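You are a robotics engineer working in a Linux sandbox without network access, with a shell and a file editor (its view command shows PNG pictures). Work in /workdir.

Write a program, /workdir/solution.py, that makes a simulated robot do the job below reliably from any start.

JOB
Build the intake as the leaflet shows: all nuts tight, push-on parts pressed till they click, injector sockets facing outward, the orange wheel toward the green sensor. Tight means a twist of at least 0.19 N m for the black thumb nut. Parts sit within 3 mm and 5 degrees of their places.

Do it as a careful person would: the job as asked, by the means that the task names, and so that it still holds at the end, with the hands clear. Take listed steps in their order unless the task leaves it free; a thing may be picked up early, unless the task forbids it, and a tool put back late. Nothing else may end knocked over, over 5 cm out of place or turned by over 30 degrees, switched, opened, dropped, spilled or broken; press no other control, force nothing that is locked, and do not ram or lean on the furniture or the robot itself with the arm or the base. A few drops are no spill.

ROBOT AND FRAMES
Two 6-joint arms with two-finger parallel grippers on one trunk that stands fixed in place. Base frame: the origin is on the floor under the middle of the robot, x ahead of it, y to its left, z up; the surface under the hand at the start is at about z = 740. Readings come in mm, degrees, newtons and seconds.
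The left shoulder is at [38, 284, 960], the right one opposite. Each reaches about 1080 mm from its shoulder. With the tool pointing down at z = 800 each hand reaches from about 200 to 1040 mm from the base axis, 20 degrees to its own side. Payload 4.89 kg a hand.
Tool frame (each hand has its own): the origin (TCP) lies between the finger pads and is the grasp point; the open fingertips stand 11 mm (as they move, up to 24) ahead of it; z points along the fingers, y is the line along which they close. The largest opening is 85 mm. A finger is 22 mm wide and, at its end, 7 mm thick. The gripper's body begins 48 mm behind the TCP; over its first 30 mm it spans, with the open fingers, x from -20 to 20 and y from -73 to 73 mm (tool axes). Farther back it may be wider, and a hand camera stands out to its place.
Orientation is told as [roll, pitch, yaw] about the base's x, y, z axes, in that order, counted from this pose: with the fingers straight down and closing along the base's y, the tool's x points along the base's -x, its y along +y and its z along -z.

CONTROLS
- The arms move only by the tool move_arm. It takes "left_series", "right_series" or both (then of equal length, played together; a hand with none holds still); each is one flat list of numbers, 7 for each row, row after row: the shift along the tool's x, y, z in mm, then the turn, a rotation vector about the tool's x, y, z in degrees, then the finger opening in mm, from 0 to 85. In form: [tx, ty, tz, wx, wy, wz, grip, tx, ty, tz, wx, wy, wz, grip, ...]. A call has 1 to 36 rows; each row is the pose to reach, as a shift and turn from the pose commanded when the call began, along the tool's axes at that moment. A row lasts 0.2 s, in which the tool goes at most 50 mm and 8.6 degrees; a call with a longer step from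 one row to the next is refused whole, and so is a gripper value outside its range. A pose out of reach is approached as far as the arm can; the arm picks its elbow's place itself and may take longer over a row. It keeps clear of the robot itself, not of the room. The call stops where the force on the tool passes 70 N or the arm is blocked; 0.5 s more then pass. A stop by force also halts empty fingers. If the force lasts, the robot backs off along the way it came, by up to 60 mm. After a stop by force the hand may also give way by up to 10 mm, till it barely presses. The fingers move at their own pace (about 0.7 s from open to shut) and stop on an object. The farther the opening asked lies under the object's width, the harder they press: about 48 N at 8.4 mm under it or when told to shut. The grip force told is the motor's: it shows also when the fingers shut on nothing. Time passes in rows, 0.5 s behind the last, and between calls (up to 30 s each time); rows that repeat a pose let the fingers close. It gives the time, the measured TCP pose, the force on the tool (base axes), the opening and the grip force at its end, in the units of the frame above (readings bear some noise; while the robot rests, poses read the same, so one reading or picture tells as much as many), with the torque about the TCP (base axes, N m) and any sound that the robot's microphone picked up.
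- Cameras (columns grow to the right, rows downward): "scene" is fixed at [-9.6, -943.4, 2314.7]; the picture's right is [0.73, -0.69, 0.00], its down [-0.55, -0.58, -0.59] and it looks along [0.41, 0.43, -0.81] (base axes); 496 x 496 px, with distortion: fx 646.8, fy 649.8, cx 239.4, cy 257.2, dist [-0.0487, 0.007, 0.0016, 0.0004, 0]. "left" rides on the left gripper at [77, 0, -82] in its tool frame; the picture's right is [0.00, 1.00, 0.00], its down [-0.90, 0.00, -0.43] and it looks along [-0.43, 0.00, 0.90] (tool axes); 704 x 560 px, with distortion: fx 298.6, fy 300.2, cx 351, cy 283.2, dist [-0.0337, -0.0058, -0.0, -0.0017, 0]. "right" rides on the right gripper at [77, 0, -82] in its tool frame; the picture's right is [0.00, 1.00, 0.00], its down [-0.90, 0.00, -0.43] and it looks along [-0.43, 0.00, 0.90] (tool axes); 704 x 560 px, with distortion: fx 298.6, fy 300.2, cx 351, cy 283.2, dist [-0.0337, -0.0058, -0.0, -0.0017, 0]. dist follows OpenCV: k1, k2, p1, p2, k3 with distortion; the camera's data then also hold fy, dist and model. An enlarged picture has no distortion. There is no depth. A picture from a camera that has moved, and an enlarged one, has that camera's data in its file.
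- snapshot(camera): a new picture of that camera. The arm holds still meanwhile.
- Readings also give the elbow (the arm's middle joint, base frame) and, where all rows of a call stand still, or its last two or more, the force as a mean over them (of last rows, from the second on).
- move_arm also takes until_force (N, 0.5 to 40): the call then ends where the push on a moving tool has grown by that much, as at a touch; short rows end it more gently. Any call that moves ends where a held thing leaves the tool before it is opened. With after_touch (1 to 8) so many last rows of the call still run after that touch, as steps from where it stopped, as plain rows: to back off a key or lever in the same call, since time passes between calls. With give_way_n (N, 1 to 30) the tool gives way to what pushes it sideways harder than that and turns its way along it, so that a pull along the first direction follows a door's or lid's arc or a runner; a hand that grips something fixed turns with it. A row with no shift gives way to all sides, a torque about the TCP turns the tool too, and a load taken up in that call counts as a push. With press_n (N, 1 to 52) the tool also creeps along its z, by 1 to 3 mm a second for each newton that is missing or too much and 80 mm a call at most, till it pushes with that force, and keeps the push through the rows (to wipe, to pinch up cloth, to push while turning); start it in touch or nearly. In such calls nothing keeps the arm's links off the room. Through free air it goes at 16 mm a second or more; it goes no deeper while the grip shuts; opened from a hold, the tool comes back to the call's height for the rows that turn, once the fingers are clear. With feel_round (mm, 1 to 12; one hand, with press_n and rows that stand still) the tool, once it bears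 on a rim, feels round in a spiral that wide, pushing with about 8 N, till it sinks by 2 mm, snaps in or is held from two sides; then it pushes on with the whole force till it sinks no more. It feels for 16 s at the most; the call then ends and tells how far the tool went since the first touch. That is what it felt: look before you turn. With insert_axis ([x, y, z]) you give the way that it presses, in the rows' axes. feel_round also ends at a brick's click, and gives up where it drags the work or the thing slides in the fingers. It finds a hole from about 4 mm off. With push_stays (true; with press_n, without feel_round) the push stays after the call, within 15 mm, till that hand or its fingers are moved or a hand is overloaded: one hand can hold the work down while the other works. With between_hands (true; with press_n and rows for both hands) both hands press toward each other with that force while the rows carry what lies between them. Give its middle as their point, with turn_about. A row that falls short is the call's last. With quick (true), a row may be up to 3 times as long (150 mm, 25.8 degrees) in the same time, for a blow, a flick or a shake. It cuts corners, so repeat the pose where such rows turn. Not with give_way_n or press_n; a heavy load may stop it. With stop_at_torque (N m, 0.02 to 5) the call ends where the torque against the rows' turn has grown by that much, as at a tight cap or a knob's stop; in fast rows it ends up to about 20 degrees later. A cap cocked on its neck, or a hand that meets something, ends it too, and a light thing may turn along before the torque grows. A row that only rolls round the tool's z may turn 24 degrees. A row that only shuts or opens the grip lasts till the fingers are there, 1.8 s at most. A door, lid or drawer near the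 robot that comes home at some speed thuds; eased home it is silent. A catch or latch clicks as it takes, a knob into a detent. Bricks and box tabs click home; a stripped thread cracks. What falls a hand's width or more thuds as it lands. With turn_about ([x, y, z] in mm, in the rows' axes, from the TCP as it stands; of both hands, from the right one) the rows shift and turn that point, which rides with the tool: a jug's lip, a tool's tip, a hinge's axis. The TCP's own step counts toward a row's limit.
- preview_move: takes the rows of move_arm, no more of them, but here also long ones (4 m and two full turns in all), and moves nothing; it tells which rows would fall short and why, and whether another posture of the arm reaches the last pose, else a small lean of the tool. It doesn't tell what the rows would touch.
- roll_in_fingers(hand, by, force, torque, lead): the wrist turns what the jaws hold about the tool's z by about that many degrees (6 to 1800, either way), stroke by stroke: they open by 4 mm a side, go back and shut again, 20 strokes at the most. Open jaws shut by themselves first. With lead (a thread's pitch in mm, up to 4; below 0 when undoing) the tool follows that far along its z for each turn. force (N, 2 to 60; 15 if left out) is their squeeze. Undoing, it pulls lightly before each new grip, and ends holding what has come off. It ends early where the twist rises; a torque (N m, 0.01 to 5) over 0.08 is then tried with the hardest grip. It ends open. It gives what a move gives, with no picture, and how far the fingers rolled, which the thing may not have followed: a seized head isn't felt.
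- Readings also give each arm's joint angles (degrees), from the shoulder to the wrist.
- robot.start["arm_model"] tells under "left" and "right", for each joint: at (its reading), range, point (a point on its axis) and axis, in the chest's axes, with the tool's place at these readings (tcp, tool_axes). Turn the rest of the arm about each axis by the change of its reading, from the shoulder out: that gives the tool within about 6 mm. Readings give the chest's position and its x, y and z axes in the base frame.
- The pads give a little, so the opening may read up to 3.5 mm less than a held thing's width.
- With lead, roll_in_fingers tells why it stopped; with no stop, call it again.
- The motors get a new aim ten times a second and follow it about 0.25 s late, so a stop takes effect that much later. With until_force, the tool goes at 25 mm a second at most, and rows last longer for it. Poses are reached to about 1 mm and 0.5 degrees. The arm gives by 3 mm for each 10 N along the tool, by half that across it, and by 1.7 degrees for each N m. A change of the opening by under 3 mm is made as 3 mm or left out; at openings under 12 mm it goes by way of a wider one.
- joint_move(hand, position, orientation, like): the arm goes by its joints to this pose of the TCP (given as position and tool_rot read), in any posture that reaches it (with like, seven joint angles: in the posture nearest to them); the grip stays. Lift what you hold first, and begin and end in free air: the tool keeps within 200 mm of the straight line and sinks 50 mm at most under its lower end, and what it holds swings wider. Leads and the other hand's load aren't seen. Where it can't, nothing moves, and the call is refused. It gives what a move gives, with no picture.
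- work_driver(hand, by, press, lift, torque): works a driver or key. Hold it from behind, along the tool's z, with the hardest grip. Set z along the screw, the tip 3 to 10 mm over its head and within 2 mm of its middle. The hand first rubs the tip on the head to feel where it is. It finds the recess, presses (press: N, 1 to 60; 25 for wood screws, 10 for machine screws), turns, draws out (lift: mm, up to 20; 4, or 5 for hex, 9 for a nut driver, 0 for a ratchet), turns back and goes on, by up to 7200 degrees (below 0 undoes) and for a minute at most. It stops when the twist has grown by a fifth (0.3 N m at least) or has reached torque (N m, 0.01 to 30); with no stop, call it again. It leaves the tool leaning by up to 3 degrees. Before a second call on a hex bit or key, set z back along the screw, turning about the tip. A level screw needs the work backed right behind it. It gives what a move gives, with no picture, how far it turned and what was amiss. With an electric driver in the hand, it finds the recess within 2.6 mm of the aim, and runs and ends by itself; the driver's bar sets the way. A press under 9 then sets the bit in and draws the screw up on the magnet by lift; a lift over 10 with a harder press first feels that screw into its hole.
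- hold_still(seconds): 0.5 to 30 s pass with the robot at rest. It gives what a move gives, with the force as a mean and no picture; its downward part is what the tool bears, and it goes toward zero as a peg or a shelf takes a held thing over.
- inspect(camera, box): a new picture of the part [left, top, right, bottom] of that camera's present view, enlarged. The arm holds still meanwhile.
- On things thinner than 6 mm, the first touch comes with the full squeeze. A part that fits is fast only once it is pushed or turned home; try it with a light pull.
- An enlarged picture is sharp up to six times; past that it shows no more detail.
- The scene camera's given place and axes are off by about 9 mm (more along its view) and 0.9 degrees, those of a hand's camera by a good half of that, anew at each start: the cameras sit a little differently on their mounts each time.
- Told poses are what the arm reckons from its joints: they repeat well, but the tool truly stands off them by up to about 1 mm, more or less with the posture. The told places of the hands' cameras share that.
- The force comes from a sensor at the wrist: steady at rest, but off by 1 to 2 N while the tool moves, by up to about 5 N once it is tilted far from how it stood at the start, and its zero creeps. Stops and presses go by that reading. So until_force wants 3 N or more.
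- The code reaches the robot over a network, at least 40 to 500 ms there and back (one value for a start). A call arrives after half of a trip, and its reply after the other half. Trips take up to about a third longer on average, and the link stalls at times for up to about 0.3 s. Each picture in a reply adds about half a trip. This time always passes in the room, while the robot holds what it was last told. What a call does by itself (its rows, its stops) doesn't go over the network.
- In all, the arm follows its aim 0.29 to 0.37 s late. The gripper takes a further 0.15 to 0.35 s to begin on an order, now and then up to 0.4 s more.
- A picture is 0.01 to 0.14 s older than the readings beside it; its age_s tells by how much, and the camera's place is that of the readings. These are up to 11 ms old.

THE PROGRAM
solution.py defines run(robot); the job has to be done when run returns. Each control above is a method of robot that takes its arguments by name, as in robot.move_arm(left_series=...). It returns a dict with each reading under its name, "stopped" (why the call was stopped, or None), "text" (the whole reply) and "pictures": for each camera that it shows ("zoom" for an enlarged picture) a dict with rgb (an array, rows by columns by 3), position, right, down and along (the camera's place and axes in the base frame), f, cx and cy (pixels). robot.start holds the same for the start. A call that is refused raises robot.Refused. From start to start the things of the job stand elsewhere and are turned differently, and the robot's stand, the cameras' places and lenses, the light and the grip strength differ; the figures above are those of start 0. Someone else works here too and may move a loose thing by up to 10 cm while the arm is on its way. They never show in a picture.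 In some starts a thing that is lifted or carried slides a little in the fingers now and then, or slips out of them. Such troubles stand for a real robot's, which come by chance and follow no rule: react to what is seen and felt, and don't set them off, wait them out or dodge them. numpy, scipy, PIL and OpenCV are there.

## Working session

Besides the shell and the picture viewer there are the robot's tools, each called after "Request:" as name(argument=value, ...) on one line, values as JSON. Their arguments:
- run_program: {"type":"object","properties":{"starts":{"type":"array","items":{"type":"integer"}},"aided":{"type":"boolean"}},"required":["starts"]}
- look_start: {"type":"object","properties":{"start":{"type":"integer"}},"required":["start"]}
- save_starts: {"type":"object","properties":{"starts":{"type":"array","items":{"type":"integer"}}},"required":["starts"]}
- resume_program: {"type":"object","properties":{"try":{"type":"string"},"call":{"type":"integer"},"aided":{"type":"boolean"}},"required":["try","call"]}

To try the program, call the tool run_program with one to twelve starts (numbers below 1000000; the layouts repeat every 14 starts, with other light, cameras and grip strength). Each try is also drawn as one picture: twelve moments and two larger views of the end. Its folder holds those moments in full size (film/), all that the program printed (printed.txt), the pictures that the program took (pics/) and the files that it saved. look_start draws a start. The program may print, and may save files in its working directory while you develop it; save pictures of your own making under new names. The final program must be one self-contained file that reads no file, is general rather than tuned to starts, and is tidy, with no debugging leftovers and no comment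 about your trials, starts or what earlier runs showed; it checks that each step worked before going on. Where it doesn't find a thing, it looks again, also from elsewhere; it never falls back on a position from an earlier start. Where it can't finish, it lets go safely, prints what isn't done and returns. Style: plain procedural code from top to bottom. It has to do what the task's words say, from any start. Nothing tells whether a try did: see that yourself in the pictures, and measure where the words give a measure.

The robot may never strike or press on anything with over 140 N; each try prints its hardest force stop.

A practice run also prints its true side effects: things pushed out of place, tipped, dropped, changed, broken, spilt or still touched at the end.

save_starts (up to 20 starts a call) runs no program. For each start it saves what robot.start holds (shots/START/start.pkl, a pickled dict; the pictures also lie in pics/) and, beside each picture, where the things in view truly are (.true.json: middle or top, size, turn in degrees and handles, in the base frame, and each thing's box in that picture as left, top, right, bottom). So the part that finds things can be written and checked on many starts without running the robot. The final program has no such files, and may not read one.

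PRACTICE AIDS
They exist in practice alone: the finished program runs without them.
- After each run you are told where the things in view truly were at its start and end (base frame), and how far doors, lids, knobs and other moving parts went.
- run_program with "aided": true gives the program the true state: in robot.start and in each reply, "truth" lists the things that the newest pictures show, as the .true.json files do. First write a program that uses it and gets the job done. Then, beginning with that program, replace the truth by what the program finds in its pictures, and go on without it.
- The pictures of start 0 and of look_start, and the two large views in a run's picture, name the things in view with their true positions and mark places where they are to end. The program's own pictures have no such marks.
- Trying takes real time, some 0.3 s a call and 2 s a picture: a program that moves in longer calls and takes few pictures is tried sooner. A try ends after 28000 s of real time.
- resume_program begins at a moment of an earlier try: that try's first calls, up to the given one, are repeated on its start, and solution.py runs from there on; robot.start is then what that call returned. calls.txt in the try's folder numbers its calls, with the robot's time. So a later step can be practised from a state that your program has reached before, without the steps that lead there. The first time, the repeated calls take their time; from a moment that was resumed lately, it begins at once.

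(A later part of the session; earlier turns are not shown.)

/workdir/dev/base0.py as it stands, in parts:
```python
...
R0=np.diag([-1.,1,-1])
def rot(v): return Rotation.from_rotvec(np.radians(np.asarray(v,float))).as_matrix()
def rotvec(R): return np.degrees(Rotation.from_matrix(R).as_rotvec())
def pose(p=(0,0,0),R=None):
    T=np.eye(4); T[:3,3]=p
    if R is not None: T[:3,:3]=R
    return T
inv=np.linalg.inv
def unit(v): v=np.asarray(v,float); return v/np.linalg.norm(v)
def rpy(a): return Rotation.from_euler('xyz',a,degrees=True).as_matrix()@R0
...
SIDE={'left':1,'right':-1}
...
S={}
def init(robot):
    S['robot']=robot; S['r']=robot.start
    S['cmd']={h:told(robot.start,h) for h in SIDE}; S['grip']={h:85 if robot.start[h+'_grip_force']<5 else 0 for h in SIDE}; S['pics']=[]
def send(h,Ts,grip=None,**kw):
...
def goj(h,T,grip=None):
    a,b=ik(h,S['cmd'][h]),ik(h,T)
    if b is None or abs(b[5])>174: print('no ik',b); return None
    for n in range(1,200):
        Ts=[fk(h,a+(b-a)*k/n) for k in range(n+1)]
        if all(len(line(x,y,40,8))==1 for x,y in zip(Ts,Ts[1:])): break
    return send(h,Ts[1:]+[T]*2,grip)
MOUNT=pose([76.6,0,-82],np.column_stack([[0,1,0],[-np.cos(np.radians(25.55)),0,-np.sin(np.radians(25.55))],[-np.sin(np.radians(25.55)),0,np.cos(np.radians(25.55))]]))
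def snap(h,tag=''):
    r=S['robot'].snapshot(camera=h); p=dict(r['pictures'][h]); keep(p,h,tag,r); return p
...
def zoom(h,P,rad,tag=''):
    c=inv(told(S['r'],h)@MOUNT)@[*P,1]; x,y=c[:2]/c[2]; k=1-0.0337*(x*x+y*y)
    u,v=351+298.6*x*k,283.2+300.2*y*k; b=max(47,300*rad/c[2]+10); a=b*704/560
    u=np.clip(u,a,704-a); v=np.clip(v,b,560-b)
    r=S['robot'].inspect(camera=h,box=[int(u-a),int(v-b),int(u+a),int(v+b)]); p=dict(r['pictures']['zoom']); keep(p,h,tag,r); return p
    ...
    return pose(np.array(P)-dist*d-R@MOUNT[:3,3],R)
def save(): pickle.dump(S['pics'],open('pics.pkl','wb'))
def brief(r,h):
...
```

Request:
run_program(starts=[0], aided=true)

```text
start 0: the program ran to its end; ended at 118 s after 66 calls; force stops 0; side effects: none; picture: runs/005_start0/film.png
truly, at the start (base frame, mm): red fuel rail middle [731.0, 72.0, 754.0], turned 174.0 degrees; carbon plenum cover middle [572.0, -169.0, 769.0], turned -86.0 degrees; short silver trumpet middle [592.0, -531.0, 758.0], turned -136.0 degrees; long blue trumpet middle [890.0, -217.0, 767.0], turned 80.0 degrees; long blue trumpet middle [785.0, -599.0, 767.0], turned 171.0 degrees; short silver trumpet middle [729.0, -381.0, 758.0], turned 158.0 degrees; fuel injector middle [807.0, 349.0, 748.0], turned 69.0 degrees; fuel injector middle [626.0, 191.0, 748.0], turned -109.0 degrees; fuel injector middle [948.0, 189.0, 748.0], turned -108.0 degrees; fuel injector middle [665.0, -113.0, 750.0], turned 148.0 degrees; black thumb nut middle [535.0, 140.0, 747.0], turned -81.0 degrees; black thumb nut middle [723.0, 295.0, 747.0], turned -29.0 degrees; black thumb nut middle [795.0, 252.0, 747.0], turned 17.0 degrees; black thumb nut middle [600.0, 318.0, 747.0], turned -80.0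 degrees; grey pressure sensor middle [588.0, -404.0, 750.0], turned -29.0 degrees; green temperature sensor middle [736.0, -658.0, 749.0], turned 163.0 degrees
truly, at the end (base frame, mm): red fuel rail middle [731.0, 72.0, 754.0], turned 174.0 degrees; carbon plenum cover middle [572.0, -169.0, 769.0], turned -86.0 degrees; short silver trumpet middle [592.0, -531.0, 758.0], turned -136.0 degrees; long blue trumpet middle [890.0, -217.0, 767.0], turned 80.0 degrees; long blue trumpet middle [785.0, -599.0, 767.0], turned 171.0 degrees; short silver trumpet middle [729.0, -381.0, 758.0], turned 158.0 degrees; fuel injector middle [807.0, 349.0, 748.0], turned 69.0 degrees; fuel injector middle [626.0, 191.0, 748.0], turned -109.0 degrees; fuel injector middle [948.0, 189.0, 748.0], turned -108.0 degrees; fuel injector middle [665.0, -113.0, 750.0], turned 148.0 degrees; black thumb nut middle [535.0, 140.0, 747.0], turned -81.0 degrees; black thumb nut middle [723.0, 295.0, 747.0], turned -29.0 degrees; black thumb nut middle [795.0, 252.0, 747.0], turned 17.0 degrees; black thumb nut middle [600.0, 318.0, 747.0], turned -80.0 degrees; grey pressure sensor middle [588.0, -404.0, 750.0], turned -29.0 degrees; green temperature sensor middle [736.0, -658.0, 749.0], turned 163.0 degrees
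[  9.5  32.6  69.6 102.2  90.    9.5] [9.6, 32.6, 0.0, 69.5, 102.1, 90.0, 9.6] [-0.1  0.3 -0.4] 3.8 6.5
no ik None
[ 15.   49.9  43.   82.2 100.5 -44. ] [15.1, 50.2, 0.0, 42.7, 81.9, 100.8, -43.8] [-0.2 -0.  -0.5] 6.9 9.4
[  17.2   35.3   72.2  110.9  104.6 -103.2] [17.3, 35.4, 0.0, 72.1, 110.7, 104.8, -103.2] [-0.3 -0.3 -0.3] 9.6 12.2
[ 1.9 40.1 61.3 94.3 76.8 61.1] [2.0, 40.2, 0.0, 61.2, 94.2, 77.0, 61.0] [-0.1 -0.1 -0.4] 13.8 18.1
[  2.2  27.3  86.3 121.8  77.4 123.1] [2.3, 27.4, 0.0, 86.2, 121.7, 77.6, 123.2] [ 0.2  0.3 -0.1] 16.3 20.9
[ 8.1 55.6 43.2 83.9 87.9  7.8] [8.1, 55.6, 0.0, 43.1, 83.9, 88.0, 7.7] [-0.  -0.1 -0.4] 20.0 25.3
[ 10.2  40.3  72.8 113.1  90.  -79.8] [10.1, 40.3, 0.0, 72.8, 113.0, 89.8, -79.7] [-0.3 -0.4 -0.8] 23.4 29.0
[  8.3  39.2  74.7 113.9  90.   98.3] [8.3, 39.3, 0.0, 74.5, 113.7, 89.9, 98.2] [ 0.1 -0.2 -0.8] 28.1 34.8
[ 11.3  27.5  99.2 146.4  93.8  10.6] [11.3, 27.6, 0.0, 99.3, 146.6, 93.9, 10.8] [ 0.5 -0.2 -0.7] 31.7 38.5
[21.5 38.6 61.2 99.8 90.  21.5] [21.5, 38.5, 0.0, 61.2, 99.8, 90.0, 21.5] [-0.  -0.1  0.3] 38.4 48.8
no ik None
[13.4 43.1 58.4 97.1 75.6 72.8] [13.4, 43.2, 0.0, 58.2, 96.9, 75.7, 72.6] [ 0.4 -0.  -0.4] 41.0 51.7
[ 15.4  31.2  82.5 124.5  79.5 136.4] [15.4, 31.3, 0.0, 82.4, 124.5, 79.4, 136.2] [ 0.1 -0.4 -0.1] 43.5 54.5
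[ 25.4  62.3  20.5  70.4  98.5 -33.7] [25.4, 62.0, 0.0, 21.2, 71.0, 98.6, -33.6] [0.2 0.2 0. ] 48.4 60.6
[ 28.7  43.8  58.4 102.5 105.  -91.4] [28.7, 43.8, 0.0, 58.3, 102.5, 104.9, -91.3] [-0.2 -0.2  0. ] 51.1 63.4
[18.4 62.3 31.9 79.9 85.3 17.8] [18.4, 62.3, 0.0, 31.8, 79.8, 85.4, 17.8] [0.4 0.6 0.5] 54.9 67.8
[ 20.1  44.4  67.  111.4  90.  110.1] [20.1, 44.4, 0.0, 67.0, 111.5, 90.0, 110.2] [ 0.1 -0.1  0. ] 58.4 71.5
[ 21.8  46.2  63.8 110.   90.  -68.2] [21.8, 46.3, 0.0, 63.6, 109.7, 89.9, -68.0] [ 0.2  0.1 -0.4] 63.4 77.3
[ 25.1  33.7  90.3 142.2  98.4  23.8] [25.1, 33.6, 0.0, 90.3, 142.2, 98.1, 23.7] [-0.3  0.  -0.1] 66.6 81.0
```

```bash
cd /workdir && ls runs/005_start0 && python3 -c "
import pickle,cv2,numpy as np
P=pickle.load(open('runs/005_start0/pics.pkl','rb'))
print([(i,p['hand'][0],p['tag']) for i,p in enumerate(P)])
ims=[p['rgb'][:560][::-1,::-1,::-1] for p in P if p['tag']=='grip']
ims=[np.clip(255*(i/255.)**0.6,0,255).astype('uint8') for i in ims]
cv2.imwrite('v/a.png',np.vstack([np.hstack(ims[k*3:k*3+3]) for k in range(2)]))
for p in P[:4]+P[-1:]:
    C=np.eye(4); C[:3,:3]=np.column_stack([p['right'],p['down'],p['along']]); C[:3,3]=p['position']
    print(np.round((np.linalg.inv(p['tool'][p['hand']])@C)[:3],4).tolist())
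print(P[0]['truth'][0], len(P[0]['truth']), [t['name'] for t in P[5]['truth']])
"
```

```text
calls.txt
film
film.png
pics
pics.pkl
printed.txt
solution.py
[(0, 'r', 'cal'), (1, 'r', 'cal'), (2, 'r', 'cal'), (3, 'r', 'cal'), (4, 'r', 'cal'), (5, 'r', 'cal'), (6, 'r', 'cal'), (7, 'r', 'cal'), (8, 'r', 'cal'), (9, 'l', 'cal'), (10, 'l', 'cal'), (11, 'l', 'cal'), (12, 'l', 'cal'), (13, 'l', 'cal'), (14, 'l', 'cal'), (15, 'l', 'cal'), (16, 'l', 'cal'), (17, 'l', 'cal'), (18, 'r', 'grip'), (19, 'r', 'grip'), (20, 'l', 'fing'), (21, 'r', 'grip'), (22, 'l', 'fing'), (23, 'r', 'grip'), (24, 'l', 'fing'), (25, 'r', 'grip'), (26, 'l', 'fing'), (27, 'r', 'grip'), (28, 'l', 'fing'), (29, 'r', 'grip'), (30, 'l', 'fing')]
[[0.0006, -0.9012, -0.4333, 76.643], [1.0, 0.0003, 0.0009, 0.4], [-0.0007, -0.4333, 0.9012, -81.8664]]
[[0.0005, -0.9018, -0.4322, 76.8632], [1.0001, 0.0016, -0.0024, -0.4615], [0.0028, -0.4322, 0.9017, -82.2324]]
[[0.0005, -0.9033, -0.429, 76.6855], [1.0, 0.0017, -0.0024, -0.6321], [0.0029, -0.4291, 0.9032, -82.2661]]
[[0.0016, -0.9024, -0.4308, 77.105], [1.0, 0.0006, 0.0024, 0.4236], [-0.0018, -0.4307, 0.9025, -82.0329]]
[[0.0008, -0.9031, -0.4295, 76.7413], [1.0, -0.0003, 0.0025, 0.4247], [-0.0024, -0.4295, 0.903, -81.7671]]
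{'name': 'red fuel rail', 'centre': [731.0, 72.0, 754.0], 'size': [250.0, 48.0, 27.0], 'yaw': 174.0, 'tilt': 0, 'foot_top_z': [740.0, 767.0]} 16 ['red fuel rail', 'carbon plenum cover', 'short silver trumpet', 'long blue trumpet', 'long blue trumpet', 'short silver trumpet', 'fuel injector', 'fuel injector', 'fuel injector', 'fuel injector', 'black thumb nut', 'black thumb nut', 'black thumb nut', 'black thumb nut', 'grey pressure sensor', 'green temperature sensor']
```

View /workdir/v/a.png

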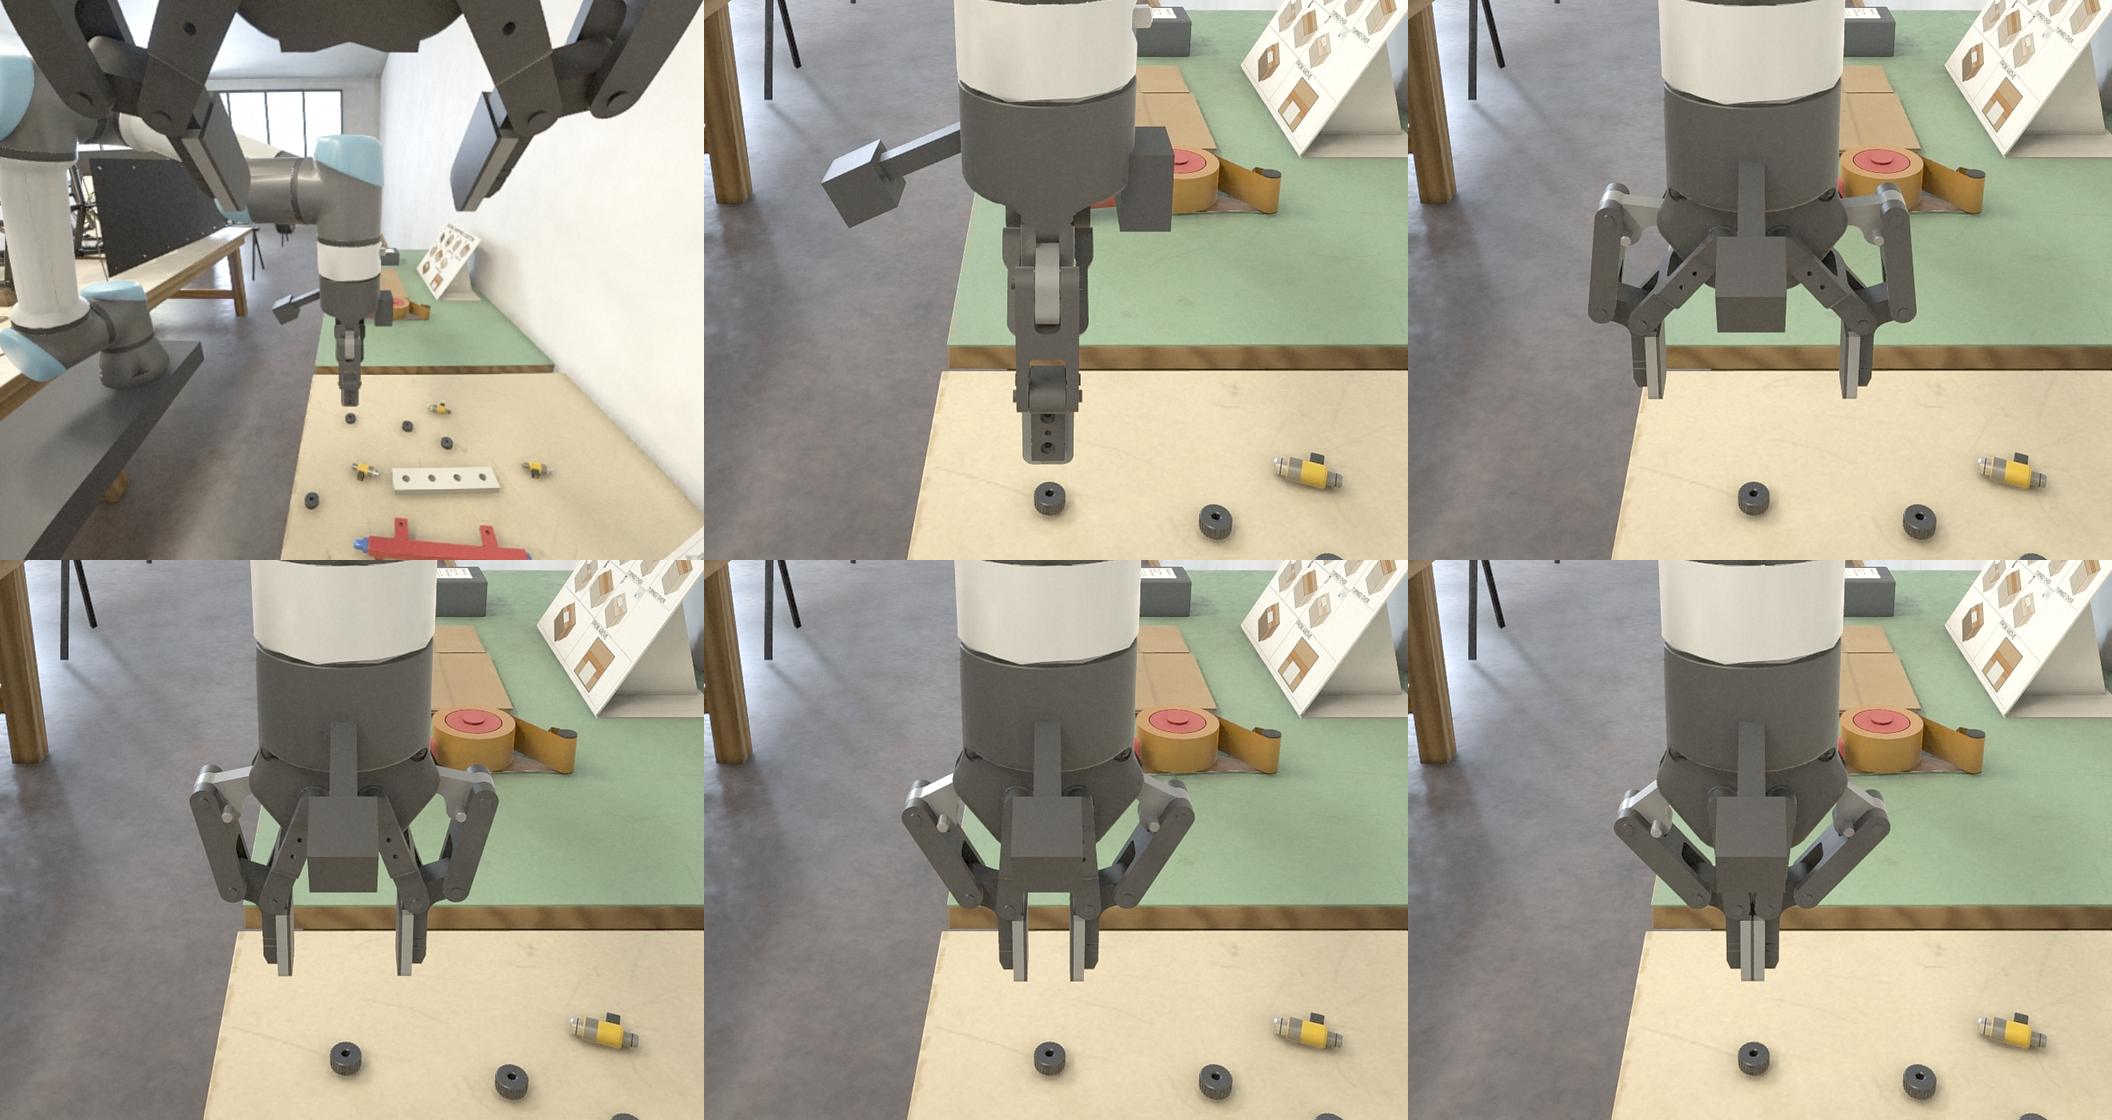

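```bash
cd /workdir && cat > dev/ba.py <<'E'
exec(open('/workdir/dev/base0.py').read())
from scipy.optimize import least_squares
def camT(p): 
    R=np.column_stack([p['right'],p['down'],p['along']]); u,_,v=np.linalg.svd(R); return pose(p['position'],u@v)
def Kof(p): return np.array([[p['f'],0,p['cx']],[0,p.get('fy',p['f']),p['cy']],[0,0,1]])
def feats(p):
    g=cv2.cvtColor(p['rgb'],cv2.COLOR_RGB2GRAY); m=np.full(g.shape,255,np.uint8)
    if 'dist' in p: m[345:]=0; m[345:495,265:440]=255
    k,d=cv2.SIFT_create(3000,contrastThreshold=0.015,enable_precise_upscale=True).detectAndCompute(g,m)
    return np.array([x.pt for x in k]),d
def rays(p,uv,x):
    K=Kof(p); D=np.array(p.get('dist',np.zeros(5)),float)
    if len(x)>6: K[0,0]*=1+x[6]/100;K[1,1]*=1+x[7]/100;K[0,2]+=x[8];K[1,2]+=x[9];D[0]+=x[10]/100
    n=cv2.undistortPoints(uv.reshape(-1,1,2),K,D).reshape(-1,2); T=camT(p)@pose(x[:3],rot(x[3:6]))
    d=np.c_[n,np.ones(len(n))]@T[:3,:3].T
    return T[:3,3],d/np.linalg.norm(d,axis=1)[:,None]
def matches(P):
    F=[feats(p) for p in P]; M=[]
    for i in range(len(P)):
        for j in range(i):
            m=[a for a,b in cv2.BFMatcher().knnMatch(F[i][1],F[j][1],k=2) if a.distance<0.72*b.distance]
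            if len(m)>10: M.append((i,j,F[i][0][[a.queryIdx for a in m]],F[j][0][[a.trainIdx for a in m]]))
    return M
def res(x,P,M):
    out=[]
    for i,j,a,b in M:
        o1,d1=rays(P[i],a,x);o2,d2=rays(P[j],b,x); t=unit(o2-o1)
        e=np.cross(d1,d2)@t; out.append(300*e/np.sqrt((np.cross(d1,t)**2).sum(1)+(np.cross(d2,t)**2).sum(1)))
    return np.concatenate(out)
def calib(P,n=6):
    M=matches(P); x=np.zeros(n)
    for s in (3,1,.3): x=least_squares(res,x,args=(P,M),loss='cauchy',f_scale=s).x
    r=res(x,P,M); print(len(r),np.round(x,2),np.median(abs(r)),np.median(abs(res(x*0,P,M))))
    return x
if __name__=='__main__':
    A=pickle.load(open('runs/005_start0/pics.pkl','rb'))
    for h in SIDE:
        P=[p for p in A if p['hand']==h and p['tag']=='cal']
        calib(P);calib(P,11);calib(P[:5]);calib(P[4:]);calib(P[::2]);calib(P[1::2])
E
python3 dev/ba.py
```

```text
2457 [ 0.12 -0.5   9.55 -0.03 -0.31 -0.24] 0.40946353831570664 1.9501798221445974
2457 [ 4.0881000e+02  1.5321570e+04 -1.0095572e+05  5.8900000e+00
 -8.0300000e+00  1.0359000e+02  1.0765670e+04 -4.2330000e+01
 -4.5854000e+02  7.8518900e+03  3.6997700e+03] 0.0013584204231490713 1.9501798221445974
1337 [-0.1  -2.35 20.84 -0.04 -0.07 -1.56] 0.3363123286924524 1.9681461159968394
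401 [-0.    0.03  7.95  0.03 -0.29 -0.29] 1.2933111872012015 2.7717168090492117
647 [ 0.15 -0.54  9.73  0.02 -0.35 -0.06] 0.47418483544656814 2.2017032077622845
418 [ 0.19 -0.61  9.51 -0.07 -0.29 -0.41] 0.34330670729168355 1.7526409757047152
3821 [-0.28 -3.31 -8.33  0.13 -0.25 -0.06] 0.5153660816555078 2.6012476911628575
3821 [ 1.318800e+02  7.024630e+03 -4.754646e+04  8.360000e+00  3.000000e-02
 -2.550000e+00  1.116023e+04 -5.498000e+01 -4.289900e+02  6.072500e+03
  3.716000e+03] 0.0018933919642852468 2.6012476911628575
1705 [-0.42 -3.   -9.05  0.16 -0.17 -0.49] 0.4164757173899931 2.1195461093064885
827 [-0.1  -3.47 -8.13  0.11 -0.26 -0.1 ] 0.7253270229890013 4.274120922687991
1088 [-0.17 -3.45 -8.77  0.1  -0.34  0.42] 0.3099860204330198 2.6179549416582453
610 [ 0.29 -3.33 -8.75  0.07 -0.4   0.4 ] 0.6699236981728498 2.8404429695297115
```

```bash
cd /workdir && cat > dev/ba2.py <<'E'
__name__='x'
exec(open('/workdir/dev/ba.py').read())
def proj(p,T,P):
    c=(P-T[:3,3])@T[:3,:3]; z=np.maximum(c[...,2],1e-3); x=c[...,0]/z;y=c[...,1]/z
    if 'dist' in p:
        k1,k2,p1,p2,_=p['dist']; r=np.minimum(x*x+y*y,4); k=1+k1*r+k2*r*r
        x,y=x*k+2*p1*x*y+p2*(r+2*x*x),y*k+p1*(r+2*y*y)+2*p2*x*y
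    return np.stack([p['f']*x+p['cx'],p.get('fy',p['f'])*y+p['cy']],-1)
def ortho(p,T,x0=400,x1=1100,y0=-750,y1=600,s=1.):
    X,Y=np.meshgrid(np.arange(x0,x1,s),np.arange(y0,y1,s),indexing='ij'); G=np.stack([X,Y,X*0+740],-1)
    uv=proj(p,T,G).astype('f4')
    m=np.full(p['rgb'].shape[:2],255,np.uint8); m[335:]=0; m[335:485,275:430]=255
    return cv2.remap(p['rgb'],uv,None,cv2.INTER_CUBIC),cv2.remap(m,uv,None,cv2.INTER_NEAREST),G
def hp(im):
    g=np.log(im.astype('f4').sum(2)+10); return cv2.GaussianBlur(g,(0,0),1)-cv2.GaussianBlur(g,(0,0),5)
E
python3 - <<'E'
exec(open('/workdir/dev/ba2.py').read())
A=pickle.load(open('runs/005_start0/pics.pkl','rb'))
x=np.array([.15,-.55,9.6,0,-.3,-.25])
o=[]
for p in (A[0],A[6]):
    im,m,G=ortho(p,camT(p)@pose(x[:3],rot(x[3:])),y1=250)
    h=np.clip(128+hp(im)*3000,0,255).astype('uint8')
    o.append(np.hstack([im[...,::-1],cv2.cvtColor(h,cv2.COLOR_GRAY2BGR)]))
cv2.imwrite('v/a.png',np.vstack(o))
E
```

```text
(no output)
```

View /workdir/v/a.png

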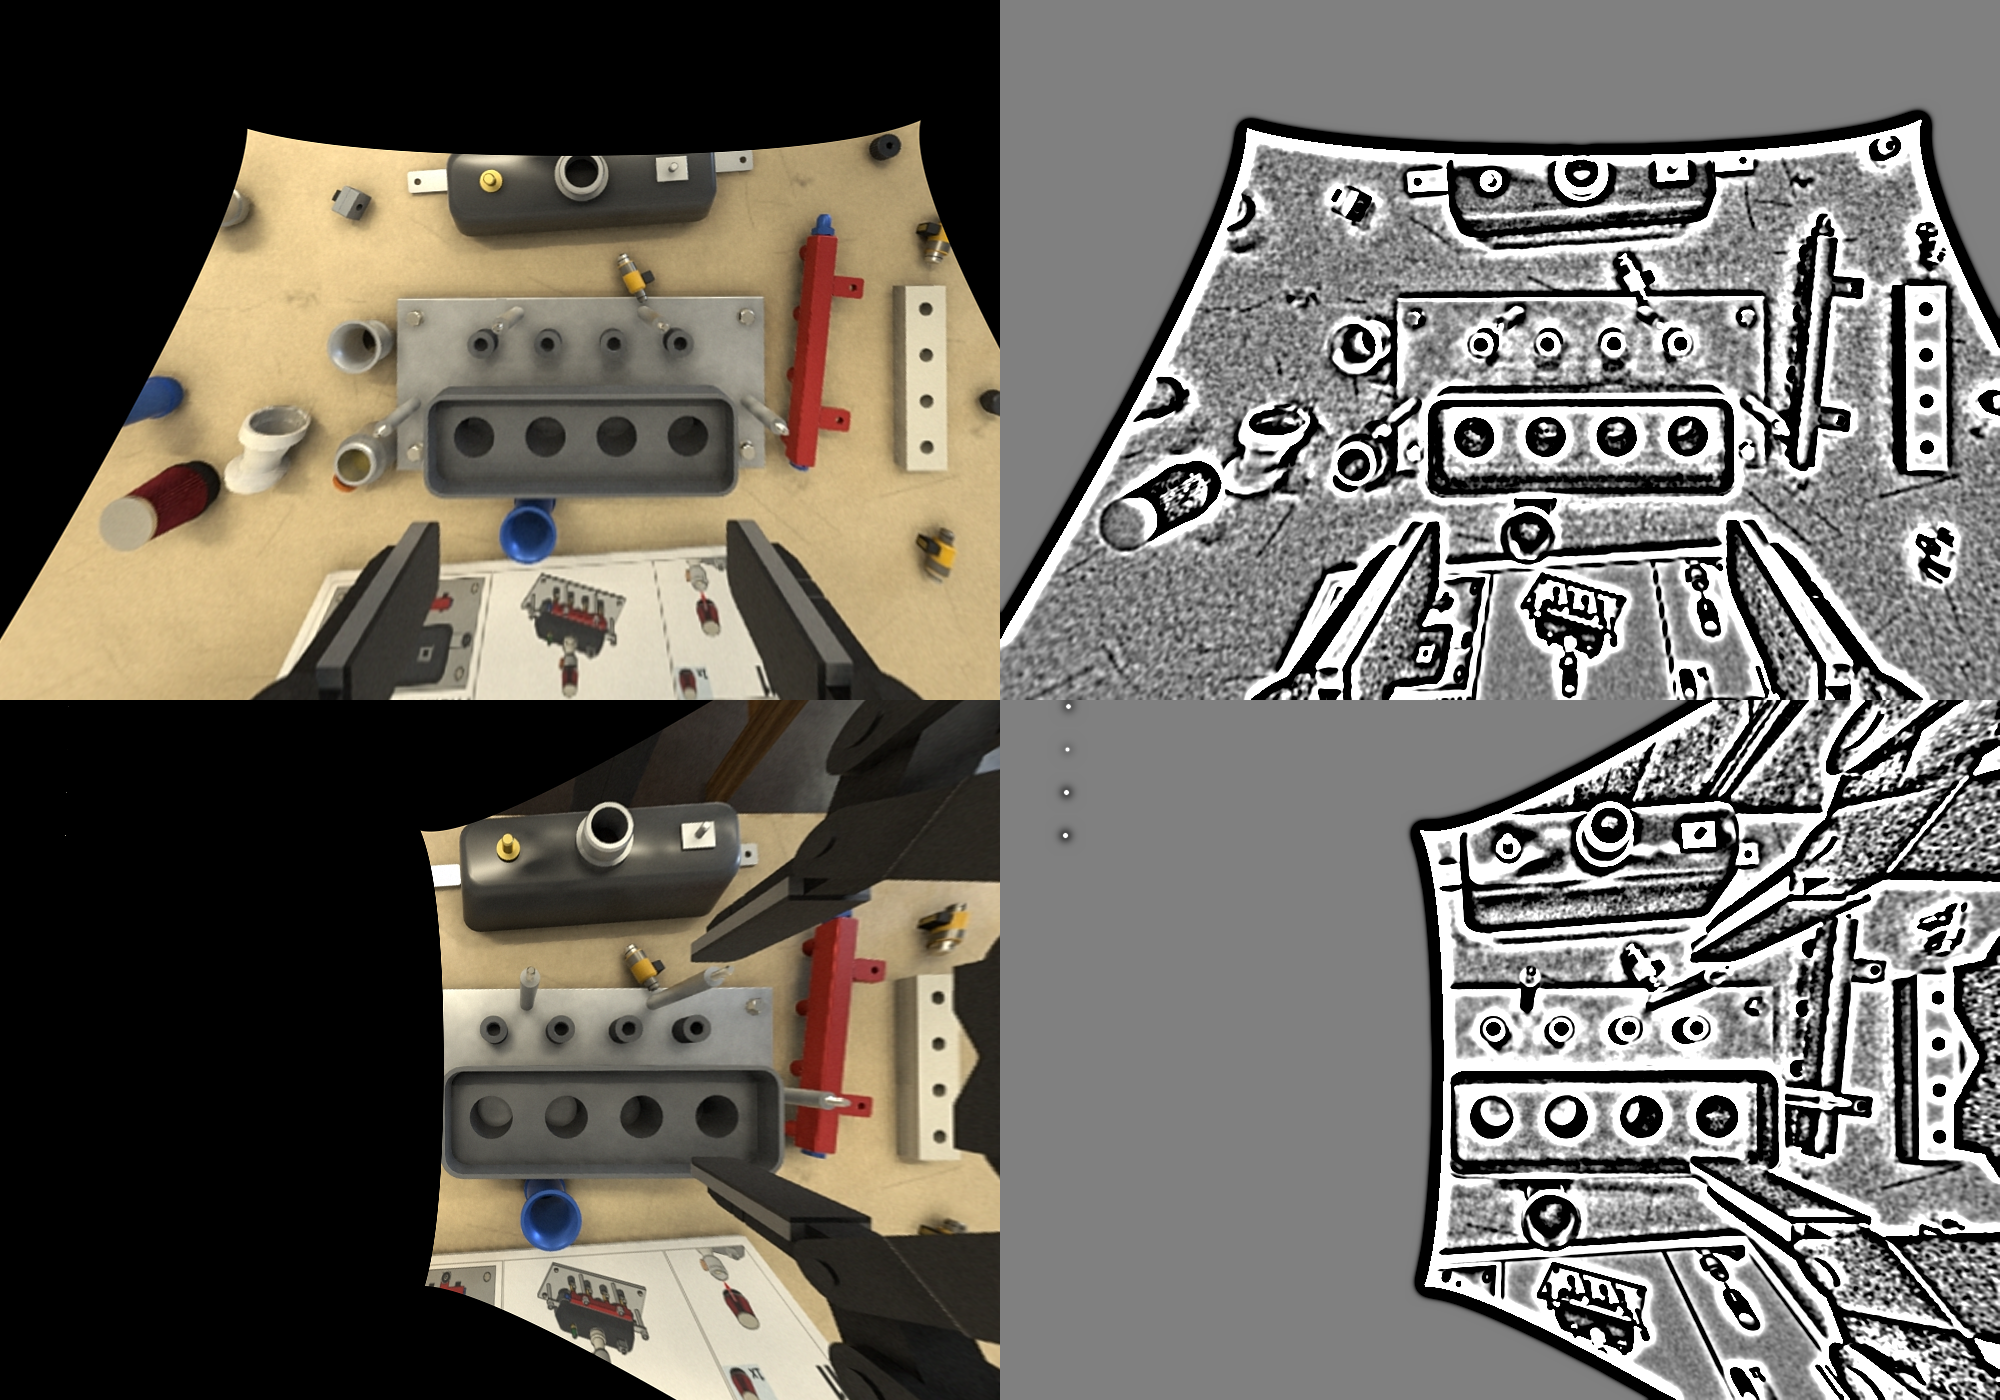

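```bash
cd /workdir && cat > dev/e2.py <<'E'
PARTS={'restr':([812,-460,765],50),'throt':([815,-378,760],40),'filter':([862,-555,775],50),'blue':([785,-599,767],40),'silver':([592,-531,758],35),'green':([736,-658,749],20),'grey':([588,-404,750],22),
'cover':([572,-169,769],150),'coverR':([578,-270,775],70),'coverC':([572,-169,785],40),'coverL':([565,-70,775],70),'base':([782,-170,770],150),'baseR':([780,-280,780],90),'baseL':([780,-60,780],90),
'rail':([731,72,754],130),'railA':([660,80,754],60),'railB':([800,65,754],60),'inj':([626,191,748],30),'inj2':([807,349,748],30),'nut':([600,318,747],18),'holder':([775,165,750],90)}
def at(h,c,P,names,pitch=0,yaw=None):
    d=np.array(P,float)-c
    if yaw is None: yaw=np.degrees(np.arctan2(d[1],d[0]))
    R=rpy([0,pitch,yaw]); T=pose(np.array(c)-R@MOUNT[:3,3],R)
    if goj(h,T) is None: return
    send(h,[T]*2); snap(h,'cal')
    for n in names: zoom(h,*PARTS[n],n)
def run(robot):
    init(robot)
    goj('left',pose([450,600,1100],R0))
    h='right'
    at(h,[800,-470,1000],[900,-470,0],['restr','throt','filter','blue','green'],10)
    at(h,[730,-650,960],[900,-650,0],['green','blue','restr'],10)
    at(h,[590,-450,960],[900,-450,0],['grey','silver','coverR','restr','throt'],10)
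    at(h,[430,-500,880],[900,-450,0],['restr','throt','filter','blue','green','grey','silver'],-25)
    at(h,[700,-800,860],[780,-450,0],['restr','throt','filter','blue','green','grey','silver','base','cover'],-30)
    at(h,[780,-560,930],[780,-450,0],['baseR','base','coverR','grey'],-20)
    at(h,[780,-170,1050],[880,-170,0],['baseR','baseL','base'],10)
    at(h,[700,-300,950],[600,-450,0],['grey','silver','green','restr'],-10)
    at(h,[572,-169,1020],[880,-170,0],['coverR','coverC','coverL','cover','baseR','baseL'],10)
    at(h,[380,-169,900],[880,-170,0],['coverR','coverC','coverL','cover','baseR','baseL'],-30)
    goj(h,pose([600,-500,1000],R0))
    for yaw in (-120,-60,0,60,120):
        T=pose([660,-580,880],rpy([0,0,yaw])); goj(h,T); send(h,[T]*2); snap(h,'spin'); zoom(h,[660,-580,740],90,'spinz')
    goj(h,pose([450,-600,1100],R0))
    h='left'
    at(h,[626,200,940],[900,200,0],['inj','nut','holder','railA'],10)
    at(h,[731,80,1000],[900,80,0],['rail','railA','railB','holder','baseL'],10)
    at(h,[760,400,850],[731,72,0],['rail','railA','railB','holder','inj','nut','base','baseL'],-30)
    at(h,[560,420,830],[626,191,0],['inj','nut'],-35)
    at(h,[470,230,830],[626,191,0],['inj','nut','railA','inj2'],-35)
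    at(h,[700,330,900],[807,349,0],['inj2'],0)
    at(h,[720,-80,1000],[731,72,0],['rail','railA','railB'],0)
    goj(h,pose([660,300,1000],R0))
    for yaw in (-120,-60,0,60,120):
        T=pose([660,300,880],rpy([0,0,yaw])); goj(h,T); send(h,[T]*2); snap(h,'spin'); zoom(h,[660,300,740],90,'spinz')
    save()
E
cat dev/base0.py dev/e2.py > solution.py
```

```text
(no output)
```

Request:
run_program(starts=[0])

```text
start 0: the program ran to its end; ended at 143 s after 174 calls; force stops 0; side effects: none; picture: runs/006_start0/film.png
truly, at the start (base frame, mm): red fuel rail middle [731.0, 72.0, 754.0], turned 174.0 degrees; carbon plenum cover middle [572.0, -169.0, 769.0], turned -86.0 degrees; short silver trumpet middle [592.0, -531.0, 758.0], turned -136.0 degrees; long blue trumpet middle [890.0, -217.0, 767.0], turned 80.0 degrees; long blue trumpet middle [785.0, -599.0, 767.0], turned 171.0 degrees; short silver trumpet middle [729.0, -381.0, 758.0], turned 158.0 degrees; fuel injector middle [807.0, 349.0, 748.0], turned 69.0 degrees; fuel injector middle [626.0, 191.0, 748.0], turned -109.0 degrees; fuel injector middle [948.0, 189.0, 748.0], turned -108.0 degrees; fuel injector middle [665.0, -113.0, 750.0], turned 148.0 degrees; black thumb nut middle [535.0, 140.0, 747.0], turned -81.0 degrees; black thumb nut middle [723.0, 295.0, 747.0], turned -29.0 degrees; black thumb nut middle [795.0, 252.0, 747.0], turned 17.0 degrees; black thumb nut middle [600.0, 318.0, 747.0], turned -80.0 degrees; grey pressure sensor middle [588.0, -404.0, 750.0], turned -29.0 degrees; green temperature sensor middle [736.0, -658.0, 749.0], turned 163.0 degrees
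truly, at the end (base frame, mm): red fuel rail middle [731.0, 72.0, 754.0], turned 174.0 degrees; carbon plenum cover middle [572.0, -169.0, 769.0], turned -86.0 degrees; short silver trumpet middle [592.0, -531.0, 758.0], turned -136.0 degrees; long blue trumpet middle [890.0, -217.0, 767.0], turned 80.0 degrees; long blue trumpet middle [785.0, -599.0, 767.0], turned 171.0 degrees; fuel injector middle [807.0, 349.0, 748.0], turned 69.0 degrees; fuel injector middle [626.0, 191.0, 748.0], turned -109.0 degrees; fuel injector middle [948.0, 189.0, 748.0], turned -108.0 degrees; fuel injector middle [665.0, -113.0, 750.0], turned 148.0 degrees; black thumb nut middle [535.0, 140.0, 747.0], turned -81.0 degrees; black thumb nut middle [723.0, 295.0, 747.0], turned -29.0 degrees; black thumb nut middle [795.0, 252.0, 747.0], turned 17.0 degrees; black thumb nut middle [600.0, 318.0, 747.0], turned -80.0 degrees; grey pressure sensor middle [588.0, -404.0, 750.0], turned -29.0 degrees; green temperature sensor middle [736.0, -658.0, 749.0], turned 163.0 degrees; white restrictor middle [830.0, -473.0, 764.0], turned -24.0 degrees
```

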